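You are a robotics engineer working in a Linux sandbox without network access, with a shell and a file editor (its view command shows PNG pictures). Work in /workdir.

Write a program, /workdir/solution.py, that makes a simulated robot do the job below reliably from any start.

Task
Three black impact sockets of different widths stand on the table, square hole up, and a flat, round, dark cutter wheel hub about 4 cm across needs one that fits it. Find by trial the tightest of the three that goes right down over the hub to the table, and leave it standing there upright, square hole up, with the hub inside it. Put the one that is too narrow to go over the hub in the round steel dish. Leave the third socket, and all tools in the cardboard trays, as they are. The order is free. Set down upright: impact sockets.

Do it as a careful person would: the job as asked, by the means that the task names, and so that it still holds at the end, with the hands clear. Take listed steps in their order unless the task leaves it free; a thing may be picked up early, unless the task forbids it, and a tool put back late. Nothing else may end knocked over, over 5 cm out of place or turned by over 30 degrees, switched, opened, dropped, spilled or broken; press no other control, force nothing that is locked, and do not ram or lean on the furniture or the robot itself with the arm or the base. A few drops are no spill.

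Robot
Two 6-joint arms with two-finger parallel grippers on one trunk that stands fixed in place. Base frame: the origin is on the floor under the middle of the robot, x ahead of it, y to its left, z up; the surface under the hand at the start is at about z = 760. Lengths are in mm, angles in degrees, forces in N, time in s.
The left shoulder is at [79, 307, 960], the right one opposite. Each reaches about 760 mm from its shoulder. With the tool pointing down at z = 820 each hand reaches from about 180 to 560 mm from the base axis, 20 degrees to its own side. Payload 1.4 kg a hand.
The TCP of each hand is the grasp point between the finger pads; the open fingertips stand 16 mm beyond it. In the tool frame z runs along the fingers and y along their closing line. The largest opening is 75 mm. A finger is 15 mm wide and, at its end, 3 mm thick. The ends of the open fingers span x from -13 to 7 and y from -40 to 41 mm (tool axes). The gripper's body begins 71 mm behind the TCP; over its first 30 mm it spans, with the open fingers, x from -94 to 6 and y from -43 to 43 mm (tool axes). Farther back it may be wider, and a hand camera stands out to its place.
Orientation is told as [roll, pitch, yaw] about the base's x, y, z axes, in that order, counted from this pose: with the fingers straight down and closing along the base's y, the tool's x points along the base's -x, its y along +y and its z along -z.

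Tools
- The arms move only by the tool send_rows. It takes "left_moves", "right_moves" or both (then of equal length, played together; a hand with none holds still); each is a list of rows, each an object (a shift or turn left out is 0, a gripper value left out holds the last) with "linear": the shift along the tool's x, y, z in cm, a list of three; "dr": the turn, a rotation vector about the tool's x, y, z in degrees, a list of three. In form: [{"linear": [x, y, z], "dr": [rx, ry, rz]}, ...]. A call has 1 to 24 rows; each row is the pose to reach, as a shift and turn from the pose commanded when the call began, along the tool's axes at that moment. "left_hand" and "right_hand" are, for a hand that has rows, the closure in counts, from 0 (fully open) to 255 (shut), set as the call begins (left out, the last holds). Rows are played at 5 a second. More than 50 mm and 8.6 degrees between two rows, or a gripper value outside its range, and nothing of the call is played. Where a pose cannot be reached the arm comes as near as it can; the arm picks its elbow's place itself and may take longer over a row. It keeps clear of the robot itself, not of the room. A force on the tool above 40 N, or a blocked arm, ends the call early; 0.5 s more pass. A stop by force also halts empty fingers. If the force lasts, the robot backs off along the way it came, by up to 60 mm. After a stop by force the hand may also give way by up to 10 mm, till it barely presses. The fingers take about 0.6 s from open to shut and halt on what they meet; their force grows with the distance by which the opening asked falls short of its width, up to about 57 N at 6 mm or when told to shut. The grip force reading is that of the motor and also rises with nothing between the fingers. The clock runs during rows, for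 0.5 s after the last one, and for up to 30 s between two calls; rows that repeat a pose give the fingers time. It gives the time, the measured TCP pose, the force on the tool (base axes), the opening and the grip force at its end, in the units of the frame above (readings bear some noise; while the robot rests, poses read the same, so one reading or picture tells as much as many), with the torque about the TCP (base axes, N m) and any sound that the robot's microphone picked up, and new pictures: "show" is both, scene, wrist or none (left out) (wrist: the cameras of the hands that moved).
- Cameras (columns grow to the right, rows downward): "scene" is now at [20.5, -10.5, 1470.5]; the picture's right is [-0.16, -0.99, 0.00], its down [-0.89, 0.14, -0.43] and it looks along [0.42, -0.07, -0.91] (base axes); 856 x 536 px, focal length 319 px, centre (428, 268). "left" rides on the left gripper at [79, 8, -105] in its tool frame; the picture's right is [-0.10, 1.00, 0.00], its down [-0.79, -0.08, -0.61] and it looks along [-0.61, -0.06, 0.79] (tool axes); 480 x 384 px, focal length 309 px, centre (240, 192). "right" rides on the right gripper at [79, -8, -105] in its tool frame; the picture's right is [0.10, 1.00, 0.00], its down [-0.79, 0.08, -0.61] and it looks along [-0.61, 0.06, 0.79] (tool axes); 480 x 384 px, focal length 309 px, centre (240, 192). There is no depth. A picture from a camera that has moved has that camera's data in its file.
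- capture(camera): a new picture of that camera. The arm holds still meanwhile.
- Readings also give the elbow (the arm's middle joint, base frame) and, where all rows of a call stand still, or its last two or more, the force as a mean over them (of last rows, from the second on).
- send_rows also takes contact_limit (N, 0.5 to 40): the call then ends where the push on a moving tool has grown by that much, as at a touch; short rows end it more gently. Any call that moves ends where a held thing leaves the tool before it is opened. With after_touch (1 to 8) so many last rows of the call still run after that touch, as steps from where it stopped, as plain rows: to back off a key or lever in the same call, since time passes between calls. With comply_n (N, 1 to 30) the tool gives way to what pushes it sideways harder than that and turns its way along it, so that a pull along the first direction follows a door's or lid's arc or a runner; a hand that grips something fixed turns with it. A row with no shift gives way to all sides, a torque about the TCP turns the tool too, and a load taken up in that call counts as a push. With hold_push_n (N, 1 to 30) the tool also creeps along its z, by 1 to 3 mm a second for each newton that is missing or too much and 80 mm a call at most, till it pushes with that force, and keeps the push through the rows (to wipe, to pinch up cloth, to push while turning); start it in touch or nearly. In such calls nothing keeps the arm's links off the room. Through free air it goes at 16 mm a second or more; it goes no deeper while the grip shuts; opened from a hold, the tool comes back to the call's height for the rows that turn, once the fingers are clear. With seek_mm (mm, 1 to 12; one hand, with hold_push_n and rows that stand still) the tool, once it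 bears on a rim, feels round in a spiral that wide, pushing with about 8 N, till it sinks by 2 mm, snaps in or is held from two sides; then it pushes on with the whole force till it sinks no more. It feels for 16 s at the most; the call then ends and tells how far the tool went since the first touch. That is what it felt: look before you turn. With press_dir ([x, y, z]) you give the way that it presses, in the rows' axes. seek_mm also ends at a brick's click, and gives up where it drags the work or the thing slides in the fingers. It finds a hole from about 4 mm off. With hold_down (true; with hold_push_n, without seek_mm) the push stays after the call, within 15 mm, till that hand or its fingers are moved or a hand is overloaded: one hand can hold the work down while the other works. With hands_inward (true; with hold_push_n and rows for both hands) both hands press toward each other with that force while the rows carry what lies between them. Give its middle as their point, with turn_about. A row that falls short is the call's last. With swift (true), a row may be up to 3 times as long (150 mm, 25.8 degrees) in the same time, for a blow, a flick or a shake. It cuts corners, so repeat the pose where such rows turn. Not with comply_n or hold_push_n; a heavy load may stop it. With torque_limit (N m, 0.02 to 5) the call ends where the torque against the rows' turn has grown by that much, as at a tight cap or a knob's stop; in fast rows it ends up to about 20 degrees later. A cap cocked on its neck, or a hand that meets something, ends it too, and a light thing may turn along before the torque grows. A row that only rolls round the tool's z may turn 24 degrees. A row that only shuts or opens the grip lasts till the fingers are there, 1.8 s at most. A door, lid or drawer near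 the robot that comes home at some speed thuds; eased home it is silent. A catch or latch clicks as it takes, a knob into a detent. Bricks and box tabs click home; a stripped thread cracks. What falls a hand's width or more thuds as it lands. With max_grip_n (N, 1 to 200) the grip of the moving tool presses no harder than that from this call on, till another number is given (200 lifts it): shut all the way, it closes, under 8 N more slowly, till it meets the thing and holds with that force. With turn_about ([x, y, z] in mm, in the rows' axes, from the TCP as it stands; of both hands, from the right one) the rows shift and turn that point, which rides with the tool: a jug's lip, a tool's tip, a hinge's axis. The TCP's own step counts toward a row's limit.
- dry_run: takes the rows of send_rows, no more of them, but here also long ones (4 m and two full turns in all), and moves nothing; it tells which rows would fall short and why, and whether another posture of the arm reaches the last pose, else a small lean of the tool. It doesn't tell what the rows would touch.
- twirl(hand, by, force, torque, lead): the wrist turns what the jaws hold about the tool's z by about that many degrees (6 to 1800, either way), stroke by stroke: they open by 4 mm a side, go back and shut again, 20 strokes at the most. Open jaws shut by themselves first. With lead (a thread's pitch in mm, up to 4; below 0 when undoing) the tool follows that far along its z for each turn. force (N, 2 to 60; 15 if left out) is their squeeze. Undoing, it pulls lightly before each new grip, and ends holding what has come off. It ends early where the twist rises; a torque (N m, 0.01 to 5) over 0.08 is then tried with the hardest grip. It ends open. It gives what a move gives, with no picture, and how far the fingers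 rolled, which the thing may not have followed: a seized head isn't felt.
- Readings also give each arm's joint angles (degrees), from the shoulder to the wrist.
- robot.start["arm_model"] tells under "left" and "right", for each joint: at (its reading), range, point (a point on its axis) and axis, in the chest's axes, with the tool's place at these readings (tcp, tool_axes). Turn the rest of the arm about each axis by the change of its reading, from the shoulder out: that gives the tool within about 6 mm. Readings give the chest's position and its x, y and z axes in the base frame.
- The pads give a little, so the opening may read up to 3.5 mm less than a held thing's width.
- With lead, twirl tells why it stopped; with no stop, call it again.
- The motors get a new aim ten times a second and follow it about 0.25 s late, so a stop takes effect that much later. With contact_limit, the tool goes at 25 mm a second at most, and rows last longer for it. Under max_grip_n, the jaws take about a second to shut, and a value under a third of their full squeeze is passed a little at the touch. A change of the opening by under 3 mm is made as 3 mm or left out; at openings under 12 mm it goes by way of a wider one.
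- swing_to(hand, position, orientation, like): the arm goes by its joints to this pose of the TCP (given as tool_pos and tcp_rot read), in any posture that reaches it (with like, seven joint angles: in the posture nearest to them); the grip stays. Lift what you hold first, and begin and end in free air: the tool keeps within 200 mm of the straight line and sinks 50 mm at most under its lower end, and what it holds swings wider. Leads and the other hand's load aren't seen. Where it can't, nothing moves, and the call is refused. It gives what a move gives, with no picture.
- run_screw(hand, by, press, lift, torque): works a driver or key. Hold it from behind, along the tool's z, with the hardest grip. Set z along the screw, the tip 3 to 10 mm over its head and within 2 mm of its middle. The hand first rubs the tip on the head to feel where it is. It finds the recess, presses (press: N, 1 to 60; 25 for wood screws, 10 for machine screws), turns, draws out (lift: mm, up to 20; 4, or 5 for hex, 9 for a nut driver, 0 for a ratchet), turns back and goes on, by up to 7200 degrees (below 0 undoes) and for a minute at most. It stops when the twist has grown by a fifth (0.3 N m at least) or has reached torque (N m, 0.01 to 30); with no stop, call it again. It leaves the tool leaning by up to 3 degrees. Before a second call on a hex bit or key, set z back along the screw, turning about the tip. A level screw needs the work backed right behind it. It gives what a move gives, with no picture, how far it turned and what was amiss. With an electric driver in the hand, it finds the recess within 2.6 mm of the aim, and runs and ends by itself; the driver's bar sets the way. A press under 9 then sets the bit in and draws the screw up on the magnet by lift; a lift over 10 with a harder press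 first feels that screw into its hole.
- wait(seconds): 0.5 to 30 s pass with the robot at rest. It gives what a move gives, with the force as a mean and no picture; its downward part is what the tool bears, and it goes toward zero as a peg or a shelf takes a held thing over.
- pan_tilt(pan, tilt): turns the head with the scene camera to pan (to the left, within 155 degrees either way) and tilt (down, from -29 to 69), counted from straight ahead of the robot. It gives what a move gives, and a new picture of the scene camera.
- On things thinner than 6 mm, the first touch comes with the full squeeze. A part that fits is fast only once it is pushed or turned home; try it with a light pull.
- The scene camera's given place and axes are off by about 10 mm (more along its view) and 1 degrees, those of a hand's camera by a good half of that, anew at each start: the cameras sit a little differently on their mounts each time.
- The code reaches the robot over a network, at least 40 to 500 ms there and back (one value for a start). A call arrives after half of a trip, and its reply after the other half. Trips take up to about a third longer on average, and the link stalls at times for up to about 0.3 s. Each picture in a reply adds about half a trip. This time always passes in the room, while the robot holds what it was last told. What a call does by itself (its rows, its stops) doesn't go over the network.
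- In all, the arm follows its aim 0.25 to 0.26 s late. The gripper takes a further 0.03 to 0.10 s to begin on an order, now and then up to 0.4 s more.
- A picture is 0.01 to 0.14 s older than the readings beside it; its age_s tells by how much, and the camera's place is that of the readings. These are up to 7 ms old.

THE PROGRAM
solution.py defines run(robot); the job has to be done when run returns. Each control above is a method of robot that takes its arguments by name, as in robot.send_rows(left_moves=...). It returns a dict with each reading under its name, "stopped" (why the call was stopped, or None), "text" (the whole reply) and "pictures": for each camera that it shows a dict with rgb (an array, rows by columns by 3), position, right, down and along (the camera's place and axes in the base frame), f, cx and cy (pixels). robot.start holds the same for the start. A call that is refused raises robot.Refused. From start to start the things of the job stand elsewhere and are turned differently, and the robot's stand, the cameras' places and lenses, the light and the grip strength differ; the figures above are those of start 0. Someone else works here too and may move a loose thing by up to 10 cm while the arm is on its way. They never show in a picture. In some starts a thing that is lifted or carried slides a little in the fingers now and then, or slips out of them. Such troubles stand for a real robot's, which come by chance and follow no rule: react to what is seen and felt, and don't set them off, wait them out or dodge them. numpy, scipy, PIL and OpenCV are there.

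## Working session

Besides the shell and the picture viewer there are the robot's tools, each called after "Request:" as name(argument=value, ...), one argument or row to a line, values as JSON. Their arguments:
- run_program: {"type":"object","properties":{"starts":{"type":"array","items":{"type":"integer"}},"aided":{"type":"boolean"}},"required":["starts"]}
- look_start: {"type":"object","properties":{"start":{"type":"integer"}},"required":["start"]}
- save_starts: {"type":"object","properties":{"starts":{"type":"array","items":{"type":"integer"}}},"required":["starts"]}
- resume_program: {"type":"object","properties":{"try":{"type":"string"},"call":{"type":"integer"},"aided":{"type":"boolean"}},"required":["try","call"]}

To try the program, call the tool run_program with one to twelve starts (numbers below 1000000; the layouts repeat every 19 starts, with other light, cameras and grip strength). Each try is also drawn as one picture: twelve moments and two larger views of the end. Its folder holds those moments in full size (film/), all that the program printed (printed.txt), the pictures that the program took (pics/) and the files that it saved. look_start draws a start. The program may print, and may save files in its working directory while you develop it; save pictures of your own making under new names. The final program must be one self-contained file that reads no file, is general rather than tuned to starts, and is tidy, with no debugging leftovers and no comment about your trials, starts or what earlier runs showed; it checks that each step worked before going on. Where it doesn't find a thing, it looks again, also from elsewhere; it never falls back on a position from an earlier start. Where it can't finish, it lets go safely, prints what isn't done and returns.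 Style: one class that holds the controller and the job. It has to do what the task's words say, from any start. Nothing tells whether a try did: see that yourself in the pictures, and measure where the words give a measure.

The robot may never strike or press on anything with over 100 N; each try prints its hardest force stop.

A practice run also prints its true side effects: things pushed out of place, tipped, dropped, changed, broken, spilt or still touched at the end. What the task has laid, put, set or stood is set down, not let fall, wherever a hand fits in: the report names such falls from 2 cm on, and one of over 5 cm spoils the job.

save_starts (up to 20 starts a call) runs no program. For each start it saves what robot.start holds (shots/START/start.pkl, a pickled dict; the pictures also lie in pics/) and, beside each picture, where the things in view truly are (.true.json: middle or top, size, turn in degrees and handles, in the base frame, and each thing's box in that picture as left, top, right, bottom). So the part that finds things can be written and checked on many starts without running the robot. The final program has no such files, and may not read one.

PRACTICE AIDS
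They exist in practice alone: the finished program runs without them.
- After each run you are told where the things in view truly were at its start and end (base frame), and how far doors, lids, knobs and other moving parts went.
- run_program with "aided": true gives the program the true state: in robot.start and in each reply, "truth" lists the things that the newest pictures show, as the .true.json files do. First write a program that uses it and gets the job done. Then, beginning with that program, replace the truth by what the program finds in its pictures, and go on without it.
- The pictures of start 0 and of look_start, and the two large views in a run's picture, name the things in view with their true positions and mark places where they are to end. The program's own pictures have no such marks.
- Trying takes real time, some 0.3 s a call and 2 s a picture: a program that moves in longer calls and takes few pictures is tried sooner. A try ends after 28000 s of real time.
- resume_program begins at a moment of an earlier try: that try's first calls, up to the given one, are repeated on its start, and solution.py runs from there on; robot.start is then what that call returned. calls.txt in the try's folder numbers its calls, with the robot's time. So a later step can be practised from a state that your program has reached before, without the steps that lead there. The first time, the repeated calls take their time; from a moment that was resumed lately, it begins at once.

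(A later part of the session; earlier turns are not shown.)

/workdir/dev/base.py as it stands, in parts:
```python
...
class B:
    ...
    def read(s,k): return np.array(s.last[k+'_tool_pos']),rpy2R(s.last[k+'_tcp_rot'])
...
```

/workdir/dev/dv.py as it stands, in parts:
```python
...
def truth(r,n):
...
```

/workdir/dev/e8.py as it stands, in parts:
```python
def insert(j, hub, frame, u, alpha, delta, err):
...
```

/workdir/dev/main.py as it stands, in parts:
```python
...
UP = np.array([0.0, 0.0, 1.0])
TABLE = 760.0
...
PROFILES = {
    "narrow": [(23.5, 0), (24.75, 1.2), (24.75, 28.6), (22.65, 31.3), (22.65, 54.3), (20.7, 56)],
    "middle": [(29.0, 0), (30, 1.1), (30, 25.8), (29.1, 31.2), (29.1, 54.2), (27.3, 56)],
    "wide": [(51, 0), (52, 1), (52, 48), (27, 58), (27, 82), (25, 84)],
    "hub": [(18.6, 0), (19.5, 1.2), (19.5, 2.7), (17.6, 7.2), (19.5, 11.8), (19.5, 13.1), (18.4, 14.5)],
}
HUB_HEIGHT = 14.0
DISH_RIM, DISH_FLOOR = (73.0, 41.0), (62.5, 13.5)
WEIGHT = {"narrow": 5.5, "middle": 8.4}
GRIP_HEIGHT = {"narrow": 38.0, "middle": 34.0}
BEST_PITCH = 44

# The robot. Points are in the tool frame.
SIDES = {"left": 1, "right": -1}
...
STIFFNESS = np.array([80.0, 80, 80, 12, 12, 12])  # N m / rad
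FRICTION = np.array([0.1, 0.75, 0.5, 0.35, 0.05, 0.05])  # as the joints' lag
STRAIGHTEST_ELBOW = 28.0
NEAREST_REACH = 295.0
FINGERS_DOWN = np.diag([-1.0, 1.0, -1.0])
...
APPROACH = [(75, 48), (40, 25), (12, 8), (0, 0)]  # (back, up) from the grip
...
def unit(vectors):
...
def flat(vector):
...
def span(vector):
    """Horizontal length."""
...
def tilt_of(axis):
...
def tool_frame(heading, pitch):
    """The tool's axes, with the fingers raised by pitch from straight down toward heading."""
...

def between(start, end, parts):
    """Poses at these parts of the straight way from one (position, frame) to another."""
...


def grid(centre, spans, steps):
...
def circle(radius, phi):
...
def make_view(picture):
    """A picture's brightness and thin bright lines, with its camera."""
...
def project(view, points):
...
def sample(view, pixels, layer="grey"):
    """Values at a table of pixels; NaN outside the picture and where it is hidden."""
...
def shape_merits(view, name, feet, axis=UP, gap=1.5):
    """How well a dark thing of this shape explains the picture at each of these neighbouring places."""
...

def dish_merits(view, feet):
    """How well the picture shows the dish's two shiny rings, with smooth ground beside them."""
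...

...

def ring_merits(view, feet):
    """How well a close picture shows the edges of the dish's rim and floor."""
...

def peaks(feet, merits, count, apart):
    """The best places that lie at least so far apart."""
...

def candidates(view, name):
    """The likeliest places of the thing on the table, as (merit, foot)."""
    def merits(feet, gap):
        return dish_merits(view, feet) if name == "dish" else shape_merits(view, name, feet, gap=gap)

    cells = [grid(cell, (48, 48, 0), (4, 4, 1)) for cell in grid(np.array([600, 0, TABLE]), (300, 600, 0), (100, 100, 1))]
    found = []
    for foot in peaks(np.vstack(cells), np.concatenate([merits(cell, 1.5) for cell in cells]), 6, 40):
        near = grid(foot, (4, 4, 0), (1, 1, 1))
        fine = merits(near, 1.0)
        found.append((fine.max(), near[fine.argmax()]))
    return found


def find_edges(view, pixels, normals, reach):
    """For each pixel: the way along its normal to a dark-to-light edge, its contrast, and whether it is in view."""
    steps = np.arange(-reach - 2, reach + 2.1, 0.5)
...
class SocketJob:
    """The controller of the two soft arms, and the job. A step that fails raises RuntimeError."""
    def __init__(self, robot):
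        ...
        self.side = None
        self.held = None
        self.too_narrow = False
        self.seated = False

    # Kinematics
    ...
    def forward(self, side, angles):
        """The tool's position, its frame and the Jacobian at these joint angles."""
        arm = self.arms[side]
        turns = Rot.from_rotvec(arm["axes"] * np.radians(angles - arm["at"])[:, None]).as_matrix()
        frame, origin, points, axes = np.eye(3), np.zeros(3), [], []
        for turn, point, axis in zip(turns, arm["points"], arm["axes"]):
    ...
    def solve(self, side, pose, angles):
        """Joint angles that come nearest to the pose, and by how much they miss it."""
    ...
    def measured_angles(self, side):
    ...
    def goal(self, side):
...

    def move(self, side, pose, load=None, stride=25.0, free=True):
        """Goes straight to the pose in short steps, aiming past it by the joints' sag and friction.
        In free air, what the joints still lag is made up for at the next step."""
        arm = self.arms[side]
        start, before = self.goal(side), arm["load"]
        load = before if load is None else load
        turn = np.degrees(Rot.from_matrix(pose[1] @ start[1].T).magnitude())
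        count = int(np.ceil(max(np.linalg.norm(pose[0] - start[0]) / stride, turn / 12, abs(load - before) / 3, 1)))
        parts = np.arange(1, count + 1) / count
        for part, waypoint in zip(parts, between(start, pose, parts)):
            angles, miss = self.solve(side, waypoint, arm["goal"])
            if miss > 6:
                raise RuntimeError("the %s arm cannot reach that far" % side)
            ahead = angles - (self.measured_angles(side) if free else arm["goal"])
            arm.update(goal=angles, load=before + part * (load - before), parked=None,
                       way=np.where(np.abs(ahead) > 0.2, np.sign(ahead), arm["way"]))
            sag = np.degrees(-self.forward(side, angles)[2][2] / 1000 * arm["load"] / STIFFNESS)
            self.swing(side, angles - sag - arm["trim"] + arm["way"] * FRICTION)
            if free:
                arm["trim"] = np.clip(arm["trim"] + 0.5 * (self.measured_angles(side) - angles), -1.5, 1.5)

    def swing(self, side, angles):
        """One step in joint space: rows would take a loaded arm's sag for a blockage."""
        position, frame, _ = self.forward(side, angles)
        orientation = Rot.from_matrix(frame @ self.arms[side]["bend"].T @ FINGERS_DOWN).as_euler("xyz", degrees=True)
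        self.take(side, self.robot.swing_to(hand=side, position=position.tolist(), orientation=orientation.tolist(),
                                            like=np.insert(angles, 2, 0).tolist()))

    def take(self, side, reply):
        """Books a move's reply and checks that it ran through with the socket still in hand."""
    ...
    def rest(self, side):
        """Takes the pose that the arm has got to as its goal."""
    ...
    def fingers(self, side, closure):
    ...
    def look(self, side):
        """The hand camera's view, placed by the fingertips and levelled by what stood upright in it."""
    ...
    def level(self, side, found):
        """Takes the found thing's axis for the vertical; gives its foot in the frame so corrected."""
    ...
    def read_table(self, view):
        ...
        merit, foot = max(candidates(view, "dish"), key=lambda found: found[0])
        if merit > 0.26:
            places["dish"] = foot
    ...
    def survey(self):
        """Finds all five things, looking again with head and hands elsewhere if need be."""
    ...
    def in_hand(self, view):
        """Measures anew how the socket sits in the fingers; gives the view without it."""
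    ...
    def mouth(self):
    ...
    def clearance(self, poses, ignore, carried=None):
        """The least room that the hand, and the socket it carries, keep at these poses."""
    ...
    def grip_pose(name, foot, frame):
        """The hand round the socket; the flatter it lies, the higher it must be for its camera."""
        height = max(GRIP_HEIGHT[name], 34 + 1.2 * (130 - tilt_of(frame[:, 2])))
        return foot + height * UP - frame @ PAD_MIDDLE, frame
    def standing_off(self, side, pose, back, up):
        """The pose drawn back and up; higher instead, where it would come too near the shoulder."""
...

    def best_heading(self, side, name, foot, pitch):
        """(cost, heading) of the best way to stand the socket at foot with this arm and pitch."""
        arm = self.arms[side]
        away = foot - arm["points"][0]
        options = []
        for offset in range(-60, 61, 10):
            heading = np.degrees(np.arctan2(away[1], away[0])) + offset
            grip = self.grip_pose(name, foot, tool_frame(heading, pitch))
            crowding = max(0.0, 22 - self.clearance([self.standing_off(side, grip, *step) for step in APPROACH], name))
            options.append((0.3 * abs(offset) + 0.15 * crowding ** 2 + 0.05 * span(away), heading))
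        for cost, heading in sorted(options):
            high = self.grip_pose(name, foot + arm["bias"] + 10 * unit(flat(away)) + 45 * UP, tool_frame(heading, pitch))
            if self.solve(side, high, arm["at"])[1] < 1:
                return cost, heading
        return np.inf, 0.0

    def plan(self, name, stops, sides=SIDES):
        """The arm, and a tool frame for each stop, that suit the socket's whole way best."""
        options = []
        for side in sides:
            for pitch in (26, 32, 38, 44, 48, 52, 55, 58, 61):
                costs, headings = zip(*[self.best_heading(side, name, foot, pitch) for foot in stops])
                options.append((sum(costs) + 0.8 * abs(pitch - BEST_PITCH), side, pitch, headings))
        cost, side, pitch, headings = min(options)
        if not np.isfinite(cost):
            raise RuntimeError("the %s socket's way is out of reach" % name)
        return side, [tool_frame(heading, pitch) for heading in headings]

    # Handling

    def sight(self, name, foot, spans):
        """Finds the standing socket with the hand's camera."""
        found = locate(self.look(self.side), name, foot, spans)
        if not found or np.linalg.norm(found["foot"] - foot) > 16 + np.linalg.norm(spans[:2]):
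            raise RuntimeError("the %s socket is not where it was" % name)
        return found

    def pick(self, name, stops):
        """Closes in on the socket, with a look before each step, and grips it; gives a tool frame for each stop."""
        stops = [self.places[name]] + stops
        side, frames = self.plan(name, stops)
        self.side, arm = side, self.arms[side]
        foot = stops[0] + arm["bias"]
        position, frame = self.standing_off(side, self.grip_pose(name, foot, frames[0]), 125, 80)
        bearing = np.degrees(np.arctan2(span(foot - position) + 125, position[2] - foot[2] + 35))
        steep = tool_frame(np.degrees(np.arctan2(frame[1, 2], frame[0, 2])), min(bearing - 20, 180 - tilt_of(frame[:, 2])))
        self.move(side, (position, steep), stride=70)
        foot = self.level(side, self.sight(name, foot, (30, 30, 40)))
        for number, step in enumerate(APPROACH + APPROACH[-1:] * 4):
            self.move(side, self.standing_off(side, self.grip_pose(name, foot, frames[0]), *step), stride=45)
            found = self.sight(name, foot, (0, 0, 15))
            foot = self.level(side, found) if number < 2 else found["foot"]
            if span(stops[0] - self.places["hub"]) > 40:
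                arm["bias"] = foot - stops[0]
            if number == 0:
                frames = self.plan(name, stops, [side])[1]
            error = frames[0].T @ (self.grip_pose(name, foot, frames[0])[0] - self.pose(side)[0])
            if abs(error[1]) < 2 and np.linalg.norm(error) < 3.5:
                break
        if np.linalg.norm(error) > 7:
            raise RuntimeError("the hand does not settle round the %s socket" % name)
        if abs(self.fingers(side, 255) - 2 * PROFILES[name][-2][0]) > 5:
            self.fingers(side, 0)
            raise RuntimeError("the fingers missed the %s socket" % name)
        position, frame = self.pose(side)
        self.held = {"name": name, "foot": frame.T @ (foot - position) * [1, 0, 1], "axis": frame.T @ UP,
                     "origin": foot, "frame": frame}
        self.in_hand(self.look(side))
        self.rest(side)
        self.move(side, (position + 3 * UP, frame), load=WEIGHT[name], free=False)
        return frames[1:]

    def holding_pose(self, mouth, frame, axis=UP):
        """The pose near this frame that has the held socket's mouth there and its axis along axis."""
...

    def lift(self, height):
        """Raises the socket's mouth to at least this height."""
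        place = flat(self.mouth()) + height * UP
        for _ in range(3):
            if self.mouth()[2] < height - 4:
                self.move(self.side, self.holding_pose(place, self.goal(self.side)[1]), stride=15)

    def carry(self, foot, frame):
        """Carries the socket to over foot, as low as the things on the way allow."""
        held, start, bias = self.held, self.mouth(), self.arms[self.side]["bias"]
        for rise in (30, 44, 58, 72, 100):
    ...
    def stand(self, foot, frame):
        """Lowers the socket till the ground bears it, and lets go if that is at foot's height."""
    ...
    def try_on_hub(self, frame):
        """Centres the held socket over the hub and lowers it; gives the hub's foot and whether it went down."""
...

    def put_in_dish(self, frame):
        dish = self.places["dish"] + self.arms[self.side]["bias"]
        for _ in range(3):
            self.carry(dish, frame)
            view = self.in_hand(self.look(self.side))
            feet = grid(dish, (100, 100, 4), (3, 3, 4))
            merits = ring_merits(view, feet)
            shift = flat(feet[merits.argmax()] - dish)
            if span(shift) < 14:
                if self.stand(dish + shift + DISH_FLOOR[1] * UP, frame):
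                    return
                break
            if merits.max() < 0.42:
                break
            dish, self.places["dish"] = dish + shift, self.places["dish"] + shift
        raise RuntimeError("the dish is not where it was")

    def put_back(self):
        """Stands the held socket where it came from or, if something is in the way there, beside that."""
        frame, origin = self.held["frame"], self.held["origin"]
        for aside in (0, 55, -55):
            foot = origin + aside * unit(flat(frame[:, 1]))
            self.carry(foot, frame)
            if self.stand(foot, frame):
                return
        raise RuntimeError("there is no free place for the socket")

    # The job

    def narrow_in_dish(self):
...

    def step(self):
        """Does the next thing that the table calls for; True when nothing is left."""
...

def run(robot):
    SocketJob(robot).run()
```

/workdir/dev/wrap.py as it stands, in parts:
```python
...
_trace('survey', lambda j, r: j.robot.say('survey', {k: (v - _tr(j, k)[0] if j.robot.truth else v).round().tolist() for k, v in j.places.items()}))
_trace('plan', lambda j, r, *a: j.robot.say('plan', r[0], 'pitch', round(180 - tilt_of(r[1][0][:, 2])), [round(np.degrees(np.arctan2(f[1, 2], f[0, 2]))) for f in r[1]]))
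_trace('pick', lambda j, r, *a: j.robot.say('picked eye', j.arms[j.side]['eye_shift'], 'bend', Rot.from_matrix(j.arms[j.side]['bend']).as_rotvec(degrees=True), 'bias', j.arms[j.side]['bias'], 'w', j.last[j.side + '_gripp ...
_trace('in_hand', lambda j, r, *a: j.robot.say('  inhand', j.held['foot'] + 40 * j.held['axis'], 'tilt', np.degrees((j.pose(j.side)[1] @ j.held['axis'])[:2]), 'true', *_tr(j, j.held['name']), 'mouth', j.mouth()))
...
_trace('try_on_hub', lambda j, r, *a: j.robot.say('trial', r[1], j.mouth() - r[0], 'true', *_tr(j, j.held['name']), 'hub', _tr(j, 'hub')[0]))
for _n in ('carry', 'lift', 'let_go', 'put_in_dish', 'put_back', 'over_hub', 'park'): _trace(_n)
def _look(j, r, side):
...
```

```bash
cd /workdir; cp dev/main.py dev/main_v2.py; python - <<'E'
s=open('dev/main.py').read()
def rep(a,b,n=1):
    global s
    assert s.count(a)==n,(s.count(a),a)
    s=s.replace(a,b)
def cut(a,b,new):
    global s
    i=s.index(a); j=s.index(b,i); s=s[:i]+new+s[j:]
rep("STRAIGHTEST_ELBOW = 28.0\n","EASY_ELBOW, STRAIGHTEST_ELBOW = 48.0, 20.0  # between these the readings grow loose and slow\n")
rep("BEST_PITCH = 44\n","PITCHES, BEST_PITCH, FLATTEST_WORK = (26, 32, 38, 44, 48, 52, 55, 58, 61), 44, 55\n")
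# dish
cut("def ring_merits","def peaks",'''def ring_merits(view, feet, gap):
    """How well the picture shows the edges of the dish's rim and floor."""
    phi, merits = np.linspace(0, 2 * np.pi, 60, endpoint=False), []
    for radius, height in ((DISH_RIM[0] + 1.5, DISH_RIM[1]), (DISH_RIM[0] - 1.5, DISH_RIM[1]), DISH_FLOOR):
        pixels = project(view, feet[:, None] + circle(radius, phi) + height * UP)
        along = gap * unit(np.roll(pixels, 1, 1) - np.roll(pixels, -1, 1))
        across, lengthwise = [np.clip(np.abs(sample(view, pixels + way) - sample(view, pixels - way)) / 25, 0, 1)
                              for way in (along[..., ::-1] * [1, -1], along)]
        merits.append(np.nansum(across - lengthwise, 1) / np.maximum(np.isfinite(across - lengthwise).sum(1), 15))
    return np.mean(merits, 0)


''')
cut("def candidates","def find_edges",'''def candidates(view, name):
    """The likeliest places of the thing on the table, as (merit, foot)."""
    def merits(feet, gap):
        return shine_merits(view, feet) if name == "dish" else shape_merits(view, name, feet, gap=gap)

    blocks = grid(np.array([600, 0, TABLE]), (300, 600, 0), (100, 100, 1))
    cells = [grid(block, (48, 48, 0), (4, 4, 1)) for block in blocks]
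    found = []
    for foot in peaks(np.vstack(cells), np.concatenate([merits(cell, 1.5) for cell in cells]), 6, 40):
        near = grid(foot, (4, 4, 0), (1, 1, 1))
        fine = merits(near, 1.0) + (ring_merits(view, near, 1.0) if name == "dish" else 0)
        found.append((fine.max(), near[fine.argmax()]))
    return found


''')
rep("def dish_merits","def shine_merits")
rep("if merit > 0.26:","if merit > 0.48:")
# move
cut("    def move(self","    def swing(self",'''    def move(self, side, pose, load=None, stride=25.0, free=True):
        """Goes straight to the pose, or as near as the arm reaches, in short steps; the load changes on the way."""
        arm = self.arms[side]
        start, before = self.goal(side), arm["load"]
        load = before if load is None else load
        turn = np.degrees(Rot.from_matrix(pose[1] @ start[1].T).magnitude())
        count = int(np.ceil(max(np.linalg.norm(pose[0] - start[0]) / stride, turn / 12, abs(load - before) / 3, 1)))
        parts = np.arange(1, count + 1) / count
        for part, waypoint in zip(parts, between(start, pose, parts)):
            angles, miss = self.solve(side, waypoint, arm["goal"])
            if miss > 30:
                raise RuntimeError("the %s arm cannot reach that far" % side)
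            arm.update(load=before + part * (load - before), parked=None)
            for step in np.linspace(arm["goal"], angles, 2 + int(abs(strain(angles) - strain(arm["goal"])) / 4))[1:]:
                self.aim(side, step, free)

    def aim(self, side, angles, free):
        """Aims past these joint angles by the joints' sag and friction.
        In free air, what the joints still lag is made up for at the next step."""
        arm = self.arms[side]
        ahead = angles - (self.measured_angles(side) if free else arm["goal"])
        arm.update(goal=angles, way=np.where(np.abs(ahead) > 0.2, np.sign(ahead), arm["way"]))
        sag = np.degrees(-self.forward(side, angles)[2][2] / 1000 * arm["load"] / STIFFNESS)
        self.swing(side, angles - sag - arm["trim"] + arm["way"] * FRICTION)
        if free:
            arm["trim"] = np.clip(arm["trim"] + 0.5 * (self.measured_angles(side) - angles), -1.5, 1.5)

''')
rep('''def between(start''','''def strain(angles):
    """By how much the elbow is straighter than is easy."""
    return max(0.0, EASY_ELBOW - angles[2])


def between(start''')
rep('''            self.held = None
            self.rest(self.side)
            raise''','''            self.held = None
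            self.fingers(self.side, 0)
            self.rest(self.side)
            raise''')
rep('''        arm = self.arms[side]
        view = make_view(self.robot.capture''','''        arm = self.arms[side]
        self.take(side, self.robot.wait(seconds=0.5 + 0.1 * strain(arm["goal"])))
        view = make_view(self.robot.capture''')
cut("    def best_heading","    # Handling",'''    def best_heading(self, side, name, foot, pitch):
        """(cost, heading, strain) of the best way to stand the socket at foot with this arm and pitch."""
        arm = self.arms[side]
        away = foot - arm["points"][0]
        options, best = [], (np.inf, 0.0, np.inf)
        for offset in range(-60, 61, 10) if span(away) < 780 else ():
            heading = np.degrees(np.arctan2(away[1], away[0])) + offset
            grip = self.grip_pose(name, foot, tool_frame(heading, pitch))
            crowding = max(0.0, 22 - self.clearance([self.standing_off(side, grip, *step) for step in APPROACH], name))
            options.append((0.3 * abs(offset) + 0.15 * crowding ** 2 + 0.05 * span(away), heading))
        for cost, heading in sorted(options):
            if cost < best[0]:
                pose = self.grip_pose(name, foot + arm["bias"] + 25 * UP, tool_frame(heading, pitch))
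                angles, miss = self.solve(side, pose, arm["at"])
                if miss < 20:
                    best = min(best, (cost + 1.5 * strain(angles) ** 2 + 100 * miss, heading, strain(angles) + miss))
        return best

    def plan(self, name, stops, sides=SIDES):
        """The arm and tool frames that best suit the socket's place and its stops; no frame for a stop too far."""
        options = []
        for side in sides:
            for pitch in PITCHES:
                total, heading, _ = self.best_heading(side, name, self.places[name], pitch)
                frames = [tool_frame(heading, pitch)]
                for stop, forfeit in zip(stops, (400, 200)):
                    cost, heading, strained = self.best_heading(side, name, stop, pitch)
                    workable = strained < 8 and pitch <= FLATTEST_WORK
                    total += cost if workable else forfeit
                    frames.append(tool_frame(heading, pitch) if workable else None)
                options.append((total + 0.8 * abs(pitch - BEST_PITCH), side, frames))
        total, side, frames = min(options, key=lambda option: option[0])
        if not np.isfinite(total):
            raise RuntimeError("the %s socket is out of reach" % name)
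        return side, frames

''')
cut("    def pick(self","    def holding_pose",'''    def pick(self, name, stops):
        """Closes in on the socket, with a look before each step, and grips it; gives the planned frames."""
        side, frames = self.plan(name, stops)
        self.side, arm, place = side, self.arms[side], self.places[name]
        foot = place + arm["bias"]
        position, frame = self.standing_off(side, self.grip_pose(name, foot, frames[0]), 125, 80)
        bearing = np.degrees(np.arctan2(span(foot - position) + 125, position[2] - foot[2] + 35))
        self.move(side, (position, tool_frame(heading_of(frame), min(bearing - 20, pitch_of(frame)))), stride=70)
        foot = self.level(side, self.sight(name, foot, (30, 30, 40)))
        for number, step in enumerate(APPROACH + APPROACH[-1:] * 6):
            self.move(side, self.standing_off(side, self.grip_pose(name, foot, frames[0]), *step), stride=45)
            found = self.sight(name, foot, (0, 0, 15 + strain(arm["goal"])))
            foot = self.level(side, found) if number < 2 else found["foot"]
            if span(place - self.places["hub"]) > 40 and (number == 0 or strain(arm["goal"]) < 4):
                arm["bias"] = foot - place
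            if number == 0:
                frames = self.plan(name, stops, [side])[1]
            error = self.grip_pose(name, foot, frames[0])[0] - self.pose(side)[0]
            back, aside, down = error @ tool_frame(heading_of(frames[0]), 0)
            if abs(aside) < 2 and np.linalg.norm(error) < 3.5:
                break
        if abs(aside) > 6 or abs(down) > 7 or not -15 < back < 7:
            raise RuntimeError("the hand does not settle round the %s socket" % name)
        if abs(self.fingers(side, 255) - 2 * PROFILES[name][-2][0]) > 5:
            self.fingers(side, 0)
            raise RuntimeError("the fingers missed the %s socket" % name)
        position, frame = self.pose(side)
        self.held = {"name": name, "foot": frame.T @ (foot - position) * [1, 0, 1], "axis": frame.T @ UP}
        self.in_hand(self.look(side))
        self.rest(side)
        position, frame = self.goal(side)
        self.move(side, (position + 3 * UP, frame), load=WEIGHT[name], free=False)
        return frames[1:]

''')
rep('''def strain(angles):''','''def heading_of(frame):
    return float(np.degrees(np.arctan2(-frame[0, 1], frame[1, 1])))


def pitch_of(frame):
    return 180 - tilt_of(frame[:, 2])


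def strain(angles):''')
rep("34 + 1.2 * (130 - tilt_of(frame[:, 2])))","34 + 1.2 * (pitch_of(frame) - 50))")
cut("    def lift(self","    def carry(self",'''    def lift(self, height):
        """Raises the socket's mouth to at least this height, drawing a stretched arm in as it goes."""
        arm = self.arms[self.side]
        inward = unit(flat(arm["points"][0] - self.mouth()))
        place = flat(self.mouth()) + height * UP + strain(arm["goal"]) * inward
        for _ in range(3):
            if self.mouth()[2] < height - 4:
                self.move(self.side, self.holding_pose(place, self.goal(self.side)[1]), stride=15)

''')
cut("    def put_in_dish","    # The job",'''    def put_in_dish(self, frame):
        dish = self.places["dish"] + self.arms[self.side]["bias"]
        self.carry(dish, frame)
        feet = grid(dish, (100, 100, 4), (3, 3, 4))
        shift = flat(feet[ring_merits(self.in_hand(self.look(self.side)), feet, 2.0).argmax()] - dish)
        if span(shift) > 32 or not self.stand(dish + 0.7 * shift + DISH_FLOOR[1] * UP, frame):
            raise RuntimeError("the dish is not where it was")

    def set_aside(self):
        """Stands the held socket on the table between dish and wide socket, where both arms reach it well."""
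        side, name, bias = self.side, self.held["name"], self.arms[self.side]["bias"]
        pitch = pitch_of(self.holding_pose(self.mouth(), self.goal(side)[1])[1])
        line = np.linspace(self.places["dish"], self.places["wide"], 36)
        spots = np.vstack([line + [shift, 0, 0] for shift in (-20, 20)])
        for other, foot in self.places.items():
            if other != name:
                spots = spots[np.linalg.norm((spots - foot)[:, :2], axis=1) > RADIUS[other] + RADIUS[name] + 24]
        costs = [self.best_heading(side, name, spot, pitch)[0] + 0.2 * span(spot + bias - self.mouth())
                 + max(600, *[span(spot - arm["points"][0]) for arm in self.arms.values()]) for spot in spots]
        for spot in peaks(spots, -np.array(costs), 3, 45):
            frame = tool_frame(self.best_heading(side, name, spot, pitch)[1], pitch)
            self.carry(spot + bias, frame)
            if self.stand(spot + bias, frame):
                return
        raise RuntimeError("there is no free place for the socket")

''')
rep("HUB_HEIGHT = 14.0\n",'RADIUS = {"narrow": 25.0, "middle": 30.0, "wide": 52.0, "hub": 20.0, "dish": 76.0}\nHUB_HEIGHT = 14.0\n')
cut("    def step(self","def run(robot)",'''    def take_narrow(self):
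        """Tries the narrow socket on the hub and takes it to the dish, as far as one arm can."""
        hub, dish = self.places["hub"] + HUB_HEIGHT * UP, self.places["dish"] + DISH_FLOOR[1] * UP
        frames = self.pick("narrow", [dish] if self.too_narrow else [hub, dish])
        if not self.too_narrow and frames[0] is not None:
            if self.try_on_hub(frames[0])[1]:
                raise RuntimeError("the narrowest socket came down beside the hub")
            self.too_narrow = True
        if self.too_narrow and frames[-1] is not None:
            self.put_in_dish(frames[-1])

    def take_middle(self):
        """Tries the middle socket on the hub, if this arm reaches that, and leaves it there once it is down."""
        frame, = self.pick("middle", [self.places["hub"]])
        if frame is None:
            return
        for _ in range(4):
            foot, down = self.try_on_hub(frame)
            if down and self.stand(flat(self.mouth()) + foot[2] * UP, frame):
                self.seated = True
                return
        raise RuntimeError("the middle socket does not go down over the hub")

    def run(self):
        """Looks at the table and does the next thing that it calls for, till nothing is left."""
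        for _ in range(14):
            try:
                if self.held:
                    self.set_aside()
                self.survey()
                self.seated = self.seated and span(self.places["middle"] - self.places["hub"]) < 30
                if not self.narrow_in_dish():
                    self.take_narrow()
                elif not self.seated:
                    self.take_middle()
                else:
                    print("Done: the narrowest socket is in the dish, the next stands over the hub.")
                    return
            except (RuntimeError, self.robot.Refused) as trouble:
                print("Starting over:", trouble)
        print("Not done.")


''')
open('dev/main.py','w').write(s)
w=open('dev/wrap.py').read()
w=w.replace("'put_back'","'set_aside'").replace("[round(np.degrees(np.arctan2(f[1, 2], f[0, 2]))) for f in r[1]]","[None if f is None else round(heading_of(f)) for f in r[1]]")
w=w.replace("'w', j.last[j.side + '_gripper_width']))","'w', j.last[j.side + '_gripper_width'], 'q3', round(j.measured_angles(j.side)[2])))")
open('dev/wrap.py','w').write(w)
E
cat dev/main.py dev/wrap.py > solution.py; python - <<'E'
import sys,pickle,time; sys.path.insert(0,'/workdir/dev')
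import main as M, numpy as np
print(M.heading_of(M.tool_frame(33,50)),M.pitch_of(M.tool_frame(33,50)))
class R: pass
for s in (2,8,15,9,0):
    r=R(); r.start=pickle.load(open(f'/workdir/shots/{s}/start.pkl','rb')); j=M.SocketJob(r)
    h={2:(650,50),8:(650,-50),15:(600,50),9:(450,150),0:(450,-50)}[s]; H=np.array([*h,760.])
    j.places=dict(hub=H,narrow=H+[60,-100,0],middle=H+[40,120,0],wide=H+[0,270,0],dish=H+[10,-250,0])
    for n,st in(('narrow',[H+[0,0,14],j.places['dish']+[0,0,14]]),('middle',[H])):
        t=time.time(); side,fr=j.plan(n,st); print(s,n,side,round(M.pitch_of(fr[0])),[None if f is None else round(M.heading_of(f)) for f in fr],'%.1fs'%(time.time()-t))
E
```

```text
33.0 50.0
2 narrow right 55 [21, 31, 9] 0.9s
2 middle left 44 [-12, -23] 0.4s
8 narrow right 52 [13, 23, 0] 0.5s
8 middle left 55 [-20, -31] 0.7s
15 narrow right 48 [13, 33, 10] 0.9s
15 middle left 44 [-13, -25] 0.5s
9 narrow left 44 [-29, -21, -45] 0.3s
9 middle left 44 [-4, -21] 0.4s
0 narrow right 44 [18, 33, 0] 0.6s
0 middle left 44 [-28, -42] 0.1s
```

Request:
run_program(
  starts=[8,27,15,21,40,46],
  aided=true,
)

```text
start 8: the program ran to its end; ended at 322 s after 363 calls; force stops 0; side effects: none; picture: runs/017_start8/film.png
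truly, at the start (base frame, mm): large impact socket middle [690.0, 70.0, 788.0], turned -90.0 degrees; cutter wheel hub middle [650.0, -50.0, 767.0], turned -90.0 degrees; loose impact socket middle [710.0, -150.0, 788.0], turned -90.0 degrees; dish top [660.0, -300.0, 774.0], turned -90.0 degrees; giant impact socket middle [650.0, 220.0, 802.0], turned -90.0 degrees; steel parts dish middle [660.0, -300.0, 781.0], turned -90.0 degrees
truly, at the end (base frame, mm): large impact socket middle [658.0, -44.0, 788.0], turned -107.0 degrees; cutter wheel hub middle [659.0, -45.0, 767.0], turned -92.0 degrees; loose impact socket middle [661.0, -301.0, 802.0], turned -120.0 degrees; dish top [660.0, -300.0, 774.0], turned -90.0 degrees; giant impact socket middle [650.0, 220.0, 802.0], turned -90.0 degrees; steel flat bar middle [600.0, -620.0, 764.0], turned -90.0 degrees; steel parts dish middle [660.0, -300.0, 781.0], turned -90.0 degrees; vice screw bar middle [451.0, -810.0, 806.0], turned to 0.0 degrees (shut 0.0, open 200.0)
truly, parts that move: vice screw bar turns from 0 (shut) to 200 (open) degrees: 0 at the start, 0 to 0 on the way, 0 at the end; pliers handle turns from 0 (shut) to 32 (open) degrees: 1.2 at the start, 1.2 to 1.2 on the way, 1.2 at the end
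Starting over: the narrow socket is not where it was
Starting over: the socket left the fingers
Starting over: the socket left the fingers
Done: the narrowest socket is in the dish, the next stands over the hub.

start 27: the program ran to its end; ended at 388 s after 323 calls; force stops 0; side effects: none; picture: runs/017_start27/film.png
truly, at the start (base frame, mm): large impact socket middle [690.0, 70.0, 788.0], turned -90.0 degrees; cutter wheel hub middle [650.0, -50.0, 767.0], turned -90.0 degrees; loose impact socket middle [710.0, -150.0, 788.0], turned -90.0 degrees; dish top [660.0, -300.0, 774.0], turned -90.0 degrees; giant impact socket middle [650.0, 220.0, 802.0], turned -90.0 degrees; steel parts dish middle [660.0, -300.0, 781.0], turned -90.0 degrees
truly, at the end (base frame, mm): large impact socket middle [663.0, -45.0, 788.0], turned -101.0 degrees; cutter wheel hub middle [663.0, -45.0, 767.0], turned -92.0 degrees; loose impact socket middle [658.0, -300.0, 802.0], turned -90.0 degrees; dish top [660.0, -300.0, 774.0], turned -90.0 degrees; giant impact socket middle [650.0, 220.0, 802.0], turned -90.0 degrees; steel flat bar middle [600.0, -620.0, 764.0], turned -90.0 degrees; steel parts dish middle [660.0, -300.0, 781.0], turned -90.0 degrees; vice screw bar middle [451.0, -810.0, 806.0], turned to 0.0 degrees (shut 0.0, open 200.0)
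truly, parts that move: vice screw bar turns from 0 (shut) to 200 (open) degrees: 0 at the start, 0 to 0 on the way, 0 at the end; pliers handle turns from 0 (shut) to 32 (open) degrees: 1.2 at the start, 1.2 to 1.2 on the way, 1.2 at the end
Starting over: the narrow socket is not where it was
Done: the narrowest socket is in the dish, the next stands over the hub.

start 15: the program ran to its end; ended at 189 s after 206 calls; force stops 0; side effects: none; picture: runs/017_start15/film.png
truly, at the start (base frame, mm): large impact socket middle [640.0, 170.0, 788.0], turned -90.0 degrees; cutter wheel hub middle [600.0, 50.0, 767.0], turned -90.0 degrees; loose impact socket middle [660.0, -50.0, 788.0], turned -90.0 degrees; dish top [610.0, -200.0, 774.0], turned -90.0 degrees; giant impact socket middle [600.0, 320.0, 802.0], turned -90.0 degrees; steel parts dish middle [610.0, -200.0, 781.0], turned -90.0 degrees
truly, at the end (base frame, mm): large impact socket middle [603.0, 50.0, 788.0], turned -102.0 degrees; loose impact socket middle [605.0, -200.0, 802.0], turned -46.0 degrees; dish top [610.0, -200.0, 774.0], turned -90.0 degrees; giant impact socket middle [600.0, 320.0, 802.0], turned -90.0 degrees; steel flat bar middle [550.0, -520.0, 764.0], turned -90.0 degrees; vice screw bar middle [401.0, -710.0, 806.0], turned to 0.0 degrees (shut 0.0, open 200.0); vice jaw middle [476.0, -710.0, 830.0], slid to 0.0 (shut 0.0, open 80.0)
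truly, parts that move: vice screw bar turns from 0 (shut) to 200 (open) degrees: 0 at the start, 0 to 0 on the way, 0 at the end; vice jaw slides from 0 (shut) to 80 (open) mm: 0 at the start, 0 to 0 on the way, 0 at the end; pliers handle turns from 0 (shut) to 32 (open) degrees: 1.2 at the start, 1.2 to 1.2 on the way, 1.2 at the end
Starting over: the narrow socket is not where it was
Done: the narrowest socket is in the dish, the next stands over the hub.

start 21: the program ran to its end; ended at 370 s after 278 calls; force stops 0; side effects: none; picture: runs/017_start21/film.png
truly, at the start (base frame, mm): large impact socket middle [690.0, 170.0, 788.0], turned -90.0 degrees; cutter wheel hub middle [650.0, 50.0, 767.0], turned -90.0 degrees; loose impact socket middle [710.0, -50.0, 788.0], turned -90.0 degrees; dish top [660.0, -200.0, 774.0], turned -90.0 degrees; giant impact socket middle [650.0, 320.0, 802.0], turned -90.0 degrees
truly, at the end (base frame, mm): large impact socket middle [654.0, 50.0, 788.0], turned -101.0 degrees; loose impact socket middle [660.0, -196.0, 802.0], turned -112.0 degrees; dish top [660.0, -200.0, 774.0], turned -90.0 degrees; giant impact socket middle [650.0, 320.0, 802.0], turned -90.0 degrees; vice screw bar middle [451.0, -710.0, 806.0], turned to 0.0 degrees (shut 0.0, open 200.0); steel flat bar middle [600.0, -520.0, 764.0], turned -90.0 degrees; vice jaw middle [525.0, -710.0, 830.0], slid to 0.0 (shut 0.0, open 80.0)
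truly, parts that move: vice jaw slides from 0 (shut) to 80 (open) mm: 0 at the start, 0 to 0 on the way, 0 at the end; vice screw bar turns from 0 (shut) to 200 (open) degrees: 0 at the start, 0 to 0 on the way, 0 at the end; pliers handle turns from 0 (shut) to 32 (open) degrees: 1.2 at the start, 1.2 to 1.2 on the way, 1.2 at the end
Starting over: the narrow socket is not where it was
Starting over: the socket left the fingers
Done: the narrowest socket is in the dish, the next stands over the hub.

start 40: the program ran to its end; ended at 346 s after 261 calls; force stops 0; side effects: socket tipped; picture: runs/017_start40/film.png
truly, at the start (base frame, mm): large impact socket middle [690.0, 170.0, 788.0], turned -90.0 degrees; cutter wheel hub middle [650.0, 50.0, 767.0], turned -90.0 degrees; loose impact socket middle [710.0, -50.0, 788.0], turned -90.0 degrees; dish top [660.0, -200.0, 774.0], turned -90.0 degrees; giant impact socket middle [650.0, 320.0, 802.0], turned -90.0 degrees
truly, at the end (base frame, mm): large impact socket middle [690.0, 170.0, 788.0], turned -90.0 degrees; cutter wheel hub middle [650.0, 50.0, 767.0], turned -90.0 degrees; loose impact socket middle [538.0, 65.0, 788.0], turned 164.0 degrees; giant impact socket middle [650.0, 320.0, 802.0], turned -90.0 degrees; steel parts dish middle [660.0, -200.0, 781.0], turned -90.0 degrees; coin middle [780.0, -140.0, 761.0], turned -90.0 degrees
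truly, parts that move: vice jaw slides from 0 (shut) to 80 (open) mm: 0 at the start, 0 to 0 on the way, 0 at the end; vice screw bar turns from 0 (shut) to 200 (open) degrees: 0 at the start, 0 to 0 on the way, 0 at the end; pliers handle turns from 0 (shut) to 32 (open) degrees: 1.2 at the start, 1.2 to 1.2 on the way, 1.2 at the end; cash box key turns from 0 (shut) to 90 (open) degrees: 0 at the start, 0 to 0 on the way, 0 at the end
Starting over: the socket left the fingers
Starting over: the narrow socket is not where it was
Starting over: the narrow socket is not where it was
Starting over: the narrow socket is not where it was
Starting over: the narrow socket is not where it was
Starting over: the narrow socket is not where it was
Starting over: the narrow socket is not where it was
Starting over: the narrow socket is not where it was
Starting over: the narrow socket is not where it was
Starting over: the narrow socket is not where it was
Starting over: the narrow socket is not where it was
Starting over: the narrow socket is not where it was
Starting over: the narrow socket is not where it was
Not done.

start 46: the program ran to its end; ended at 269 s after 260 calls; force stops 0; side effects: socket tipped; loose impact socket was let fall 3 cm into its place; picture: runs/017_start46/film.png
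truly, at the start (base frame, mm): large impact socket middle [690.0, 70.0, 788.0], turned -90.0 degrees; cutter wheel hub middle [650.0, -50.0, 767.0], turned -90.0 degrees; loose impact socket middle [710.0, -150.0, 788.0], turned -90.0 degrees; dish top [660.0, -300.0, 774.0], turned -90.0 degrees; giant impact socket middle [650.0, 220.0, 802.0], turned -90.0 degrees; steel parts dish middle [660.0, -300.0, 781.0], turned -90.0 degrees
truly, at the end (base frame, mm): large impact socket middle [690.0, 70.0, 788.0], turned -90.0 degrees; cutter wheel hub middle [650.0, -50.0, 767.0], turned -90.0 degrees; loose impact socket middle [554.0, -196.0, 788.0], turned -20.0 degrees; dish top [660.0, -300.0, 774.0], turned -90.0 degrees; giant impact socket middle [650.0, 220.0, 802.0], turned -90.0 degrees; steel parts dish middle [660.0, -300.0, 781.0], turned -90.0 degrees; coin middle [780.0, -240.0, 761.0], turned -90.0 degrees; lot ticket middle [830.0, -330.0, 760.0], turned -90.0 degrees; steel flat bar middle [600.0, -620.0, 764.0], turned -90.0 degrees
truly, parts that move: vice screw bar turns from 0 (shut) to 200 (open) degrees: 0 at the start, 0 to 0 on the way, 0 at the end; pliers handle turns from 0 (shut) to 32 (open) degrees: 1.2 at the start, 1.2 to 1.2 on the way, 1.2 at the end; cash box key turns from 0 (shut) to 90 (open) degrees: 0 at the start, 0 to 0 on the way, 0 at the end
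Starting over: the socket left the fingers
Starting over: the narrow socket is not where it was
Starting over: the narrow socket is not where it was
Starting over: the narrow socket is not where it was
Starting over: the narrow socket is not where it was
Starting over: the narrow socket is not where it was
Starting over: the narrow socket is not where it was
Starting over: the narrow socket is not where it was
Starting over: the narrow socket is not where it was
Starting over: the narrow socket is not where it was
Starting over: the narrow socket is not where it was
Starting over: the narrow socket is not where it was
Starting over: the narrow socket is not where it was
Starting over: the narrow socket is not where it was
Not done.
```

```bash
cd /workdir; cat > dev/sum.py <<'E'
import sys,re,glob
keys=sys.argv[2].split(',') if len(sys.argv)>2 else ('EXC','trial','picked')
for f in sorted(glob.glob('runs/'+sys.argv[1]+'/notes.txt')):
    print('==',f[5:-10]); last=None
    for l in open(f):
        if any(k in l for k in keys):
            l=re.sub(r'  +',' ',l.rstrip()).replace('[ ','[').replace('RuntimeError',''); l=re.sub(r'eye \[[^]]*\] ','',l)
            if l.split(' ',3)[-1]!=last: print(l[:150])
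            last=l.split(' ',3)[-1]
E
python dev/sum.py '017*' EXC,trial,picked,plan
```

```text
== 017_start15
 9 8.7 plan right pitch 48 [13, 33, 11]
 22 22.6 EXC /pick ('the narrow socket is not where it was')
 30 30.8 plan right pitch 48 [-37, 33, 11]
 57 57.8 picked bend [-0.1 -1.1 0.1] bias [6.1 -3.8 -1.3] w 44.4 q3 62
 93 86.1 trial False [5.8 4.4 13.4] true [604.0 54.0 775.0] 2 hub [602.0 51.0 760.0]
133 123.2 plan left pitch 44 [-13, -25]
159 148.8 picked bend [0.7 -0.7 -0.6] bias [7.5 5.5 -2.6] w 58.0 q3 73
187 170.4 trial True [1.8 -0.3 4.7] true [603.0 50.0 764.0] 1 hub [603.0 50.0 760.0]
== 017_start21
 9 11.9 plan right pitch 55 [20, 30, 9]
 22 30.9 EXC /pick ('the narrow socket is not where it was')
 31 43.7 plan right pitch 55 [24, 30, 9]
 44 62.3 plan right pitch 55 [14, 30, 9]
 58 81.8 picked bend [-0.6 -0.6 0.6] bias [5.6 6.8 1.3] w 44.9 q3 50
 62 88.8 EXC /try_on_hub/find_hub/carry/lift/move/swing ('the socket left the fingers')
 73 103.5 plan right pitch 55 [23, 30, 9]
100 141.7 picked bend [-0.7 -0.2 0.9] bias [5.0 7.5 1.5] w 44.1 q3 62
132 182.4 trial False [4.3 2.0 13.4] true [652.0 53.0 774.0] 1 hub [653.0 51.0 760.0]
181 245.9 plan left pitch 48 [-13, -24]
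211 287.9 picked bend [-0.0 0.8 0.1] bias [3.9 3.7 3.5] w 57.7 q3 57
248 330.9 trial True [0.7 -0.6 3.1] true [653.0 50.0 763.0] 1 hub [654.0 50.0 760.0]
== 017_start27
 9 11.0 plan right pitch 48 [12, 22, -1]
 21 26.6 EXC /pick ('the narrow socket is not where it was')
 29 37.1 plan right pitch 44 [-4, 22, -1]
 41 53.8 plan right pitch 55 [-4, 22, -1]
 55 71.5 picked bend [-4.6 -3.9 3.7] bias [21.7 8.8 -10.6] w 44.5 q3 59
 89 107.5 trial False [7.7 3.3 15.3] true [655.0 -47.0 775.0] 2 hub [659.0 -47.0 760.0]
129 155.7 plan left pitch 55 [-22, -32]
142 174.2 plan left pitch 55 [-22, None]
157 193.5 picked bend [-0.6 1.4 0.8] bias [16.2 6.5 7.3] w 56.2 q3 56
194 237.3 plan right pitch 55 [29, 22]
222 274.5 picked bend [-2.9 -4.2 2.5] bias [26.3 13.8 -12.2] w 55.9 q3 46
259 314.7 trial False [7.0 3.8 14.9] true [662.0 -44.0 774.0] 1 hub [663.0 -45.0 760.0]
292 350.3 trial True [1.7 0.4 4.5] true [663.0 -45.0 763.0] 1 hub [663.0 -45.0 760.0]
== 017_start40
 9 10.6 plan right pitch 55 [22, 31, 10]
 22 27.8 plan right pitch 61 [22, None, None]
 36 44.6 picked bend [-0.9 0.1 1.2] bias [16.7 -4.9 2.1] w 44.2 q3 47
 46 57.8 EXC /set_aside/carry/move/swing ('the socket left the fingers')
 54 67.2 plan right pitch 55 [38, 31, 10]
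 63 79.5 EXC /pick ('the narrow socket is not where it was')
 72 90.7 plan right pitch 55 [38, 31, 10]
 81 103.5 EXC /pick ('the narrow socket is not where it was')
 90 114.7 plan right pitch 55 [38, 31, 10]
 99 127.8 EXC /pick ('the narrow socket is not where it was')
108 139.0 plan right pitch 55 [38, 31, 10]
117 152.0 EXC /pick ('the narrow socket is not where it was')
126 163.2 plan right pitch 55 [38, 31, 10]
135 176.3 EXC /pick ('the narrow socket is not where it was')
144 187.5 plan right pitch 55 [38, 31, 10]
153 200.4 EXC /pick ('the narrow socket is not where it was')
162 211.7 plan right pitch 55 [38, 31, 10]
171 224.6 EXC /pick ('the narrow socket is not where it was')
180 236.1 plan right pitch 55 [38, 31, 10]
189 249.1 EXC /pick ('the narrow socket is not where it was')
198 260.3 plan right pitch 55 [38, 31, 10]
207 273.2 EXC /pick ('the narrow socket is not where it was')
216 284.3 plan right pitch 55 [38, 31, 10]
225 297.3 EXC /pick ('the narrow socket is not where it was')
234 308.5 plan right pitch 55 [38, 31, 10]
243 321.2 EXC /pick ('the narrow socket is not where it was')
252 332.4 plan right pitch 55 [38, 31, 10]
261 345.3 EXC /pick ('the narrow socket is not where it was')
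== 017_start46
 9 8.5 plan right pitch 52 [13, 23, 0]
 21 20.3 plan right pitch 55 [23, 23, 0]
 37 35.9 picked bend [-3.1 -5.2 2.4] bias [8.0 0.5 -13.2] w 45.6 q3 36
 47 46.0 EXC /try_on_hub/find_hub/carry/move/swing ('the socket left the fingers')
 56 54.0 plan right pitch 52 [12, 23, 0]
 63 62.1 EXC /pick ('the narrow socket is not where it was')
 70 68.7 plan right pitch 52 [12, 23, 0]
 81 80.4 EXC /pick ('the narrow socket is not where it was')
 89 87.8 plan right pitch 52 [12, 23, 0]
100 99.7 EXC /pick ('the narrow socket is not where it was')
108 107.1 plan right pitch 52 [12, 23, 0]
115 115.8 EXC /pick ('the narrow socket is not where it was')
122 122.5 plan right pitch 52 [12, 23, 0]
129 131.2 EXC /pick ('the narrow socket is not where it was')
136 137.9 plan right pitch 52 [12, 23, 0]
147 149.9 EXC /pick ('the narrow socket is not where it was')
155 157.4 plan right pitch 52 [12, 23, 0]
162 166.0 EXC /pick ('the narrow socket is not where it was')
169 172.7 plan right pitch 52 [12, 23, 0]
176 181.3 EXC /pick ('the narrow socket is not where it was')
183 187.9 plan right pitch 52 [12, 23, 0]
190 196.5 EXC /pick ('the narrow socket is not where it was')
197 203.3 plan right pitch 52 [12, 23, 0]
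204 212.0 EXC /pick ('the narrow socket is not where it was')
211 218.7 plan right pitch 52 [12, 23, 0]
222 230.6 EXC /pick ('the narrow socket is not where it was')
230 238.1 plan right pitch 52 [12, 23, 0]
241 249.9 EXC /pick ('the narrow socket is not where it was')
249 257.4 plan right pitch 52 [12, 23, 0]
260 269.3 EXC /pick ('the narrow socket is not where it was')
== 017_start8
 9 8.6 plan right pitch 52 [12, 22, -2]
 21 20.4 EXC /pick ('the narrow socket is not where it was')
 29 27.9 plan right pitch 44 [13, 22, -2]
 40 39.3 plan right pitch 52 [13, 22, -2]
 54 51.1 picked bend [-3.7 -4.1 3.2] bias [13.0 14.9 -13.0] w 45.2 q3 87
 82 71.2 trial False [8.1 3.6 14.5] true [656.0 -48.0 774.0] 1 hub [659.0 -46.0 760.0]
127 108.5 plan left pitch 55 [-21, None]
158 137.4 picked bend [-0.8 1.6 0.9] bias [2.1 4.5 8.1] w 56.6 q3 57
167 146.8 EXC /set_aside/carry/move/swing ('the socket left the fingers')
175 154.2 plan left pitch 44 [-25, None]
206 183.3 picked bend [-0.5 1.8 0.7] bias [3.1 4.4 6.1] w 56.2 q3 54
241 213.1 plan right pitch 55 [38, 22]
254 226.5 plan right pitch 55 [28, 22]
273 242.5 picked bend [-3.0 -3.4 3.2] bias [14.6 13.3 -12.4] w 56.6 q3 47
277 247.9 EXC /try_on_hub/find_hub/carry/lift/move/swing ('the socket left the fingers')
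286 256.3 plan right pitch 55 [28, 22]
299 270.0 plan right pitch 55 [38, 32]
315 284.0 picked bend [-2.3 -4.0 2.5] bias [15.6 16.3 -13.2] w 57.3 q3 49
343 304.6 trial True [0.8 2.7 3.8] true [658.0 -45.0 763.0] 1 hub [658.0 -45.0 760.0]
```

```bash
cd /workdir; python dev/calls.py 017_start40 right narrow 37-48 | cut -c1-140; python dev/calls.py 017_start46 right narrow 38-49 | cut -c1-140;  python - <<'E'
import sys; sys.path.insert(0,'/workdir/dev')
from dv import *
for run,i in(('017_start40',54),('017_start46',56)):
    L=pickle.load(open('runs/'+run+'/log.pkl','rb')); print(truth(L[i][1],'narrow'))
E
python dev/slips.py '017_start[82]*' | cut -c1-130
```

```text
37 ['move', 'swing'] swing t45.7 [717.5 -49.3 820.9] w 44.2 g 58.9 [-5.7 -2.5 -8.0]  
38 ['move', 'swing'] swing t46.7 [721.2 -49.6 845.9] w 44.2 g 59.2 [ 8.6  3.2 -7.4]  
39 ['carry', 'look'] wait t48.5 [720.6 -49.4 844.8] w 44.2 g 58.6 [-1.6  0.6 -7.1]  
40    true [711.0 -50.0 790.0] 1
41 ['move', 'swing'] swing t50.2 [709.2 -46.4 840.5] w 44.2 g 59.0 [13.8  5.2 -6.4]  
42 ['move', 'swing'] swing t51.3 [694.7 -40.3 841.4] w 44.2 g 58.5 [16.4  6.8 -7.1]  
43 ['move', 'swing'] swing t52.4 [669.9 -31.0 840.4] w 44.2 g 58.9 [12.6  5.7 -6.9]  
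44 ['move', 'swing'] swing t54.0 [662.4 -13.6 892.1] w 0.0 g 45.5 [-1.4 -1.2  0.1] stopped (right hand): the held thing left the tool; the c
45 ['move', 'swing'] wait t55.6 [662.5 -13.6 892.2] w 0.0 g 46.4 [-0.5 -1.1  1.6]  
46 ['move', 'swing'] send_ t57.8 [662.5 -13.7 892.1] w 74.3 g 0.0 [-1.3 -0.7  0.0]  
47 ['move', 'swing'] swing t59.0 [617.9 -74.2 915.8] w 74.3 g 0.1 [ 7.8  2.6 -2.3]  
48 ['move', 'swing'] swing t60.2 [ 571.3 -136.0  936.8] w 74.3 g 0.0 [ 5.6  2.3 -0.1]  
38 ['move', 'swing'] swing t36.7 [ 719.9 -148.6  799.0] w 45.6 g 50.2 [ 7.7  0.8 -5.9]  
39 ['move', 'swing'] swing t37.5 [ 718.2 -148.3  817.8] w 45.6 g 50.2 [-1.6 -0.6 -8.8]  
40 ['carry', 'look'] wait t39.4 [ 718.3 -148.2  817.7] w 45.6 g 49.6 [ 1.5 -0.1 -6.7]  
41    true [ 701.0 -154.0  788.0] 2
42 ['move', 'swing'] swing t40.3 [ 710.0 -140.3  820.7] w 45.6 g 49.8 [11.7  3.4 -6.2]  
43 ['move', 'swing'] swing t41.1 [ 700.2 -135.9  813.0] w 45.6 g 49.8 [15.9  3.4 -6.2]  
44 ['move', 'swing'] swing t42.0 [ 683.2 -120.9  814.3] w 45.6 g 49.6 [ 6.8  2.0 -6.5]  
45 ['move', 'swing'] swing t42.8 [ 672.2 -106.6  821.4] w 46.0 g 0.1 [ 4.5  1.8 -5.1]  
46 ['move', 'swing'] wait t44.1 [ 690.5 -100.3  862.4] w 0.0 g 38.8 [ 1.5  0.8 -2.2]  
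47 ['move', 'swing'] send_ t46.0 [ 691.0 -100.5  863.4] w 74.5 g 0.0 [ 3.0  0.7 -0.9]  
48 ['move', 'swing'] swing t46.9 [ 673.4 -107.4  881.5] w 74.5 g 0.1 [ 8.2  3.1 -0.5]  
49 ['move', 'swing'] swing t47.7 [ 652.6 -114.2  899.2] w 74.5 g 0.1 [10.6  2.6 -0.7]  
(array([538.,  65., 760.]), {'name': 'loose impact socket', 'centre': [538.0, 65.0, 788.0], 'size': [50.0, 50.0, 56.0], 'yaw': 164.0, 'tilt': 180, 'foot_top_z': [760.0, 816.0]})
(array([ 554., -196.,  760.]), {'name': 'loose impact socket', 'centre': [554.0, -196.0, 788.0], 'size': [50.0, 50.0, 56.0], 'yaw': -20.0, 'tilt': 180, 'foot_top_z': [760.0, 816.0]})
```

```bash
cd /workdir; python - <<'E'
import pickle
L=pickle.load(open('runs/017_start46/log.pkl','rb'))
kw=L[45][1]['kw']
open('solution.py','w').write('''
import numpy as np, pickle
def run(robot):
    r=robot.swing_to(**%r)
    print(r['t'],r['right_tool_pos'],r['right_gripper_width'],r['right_grasp_force'])
    P=[]
    for k in range(12):
        c=robot.capture(camera='right'); P.append(c['pictures']['right']['rgb'])
        print(k,np.round(c['pictures']['right']['position']),[(o['centre'],o.get('tilt')) for o in c['truth'] if o['name'].startswith('loose')])
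    pickle.dump(P,open('P.pkl','wb'))
'''%kw)
E
sed -n 43,46p runs/017_start46/calls.txt
```

```text
43 41.1 s swing_to
44 42.0 s swing_to
45 42.8 s swing_to
46 44.1 s wait
```

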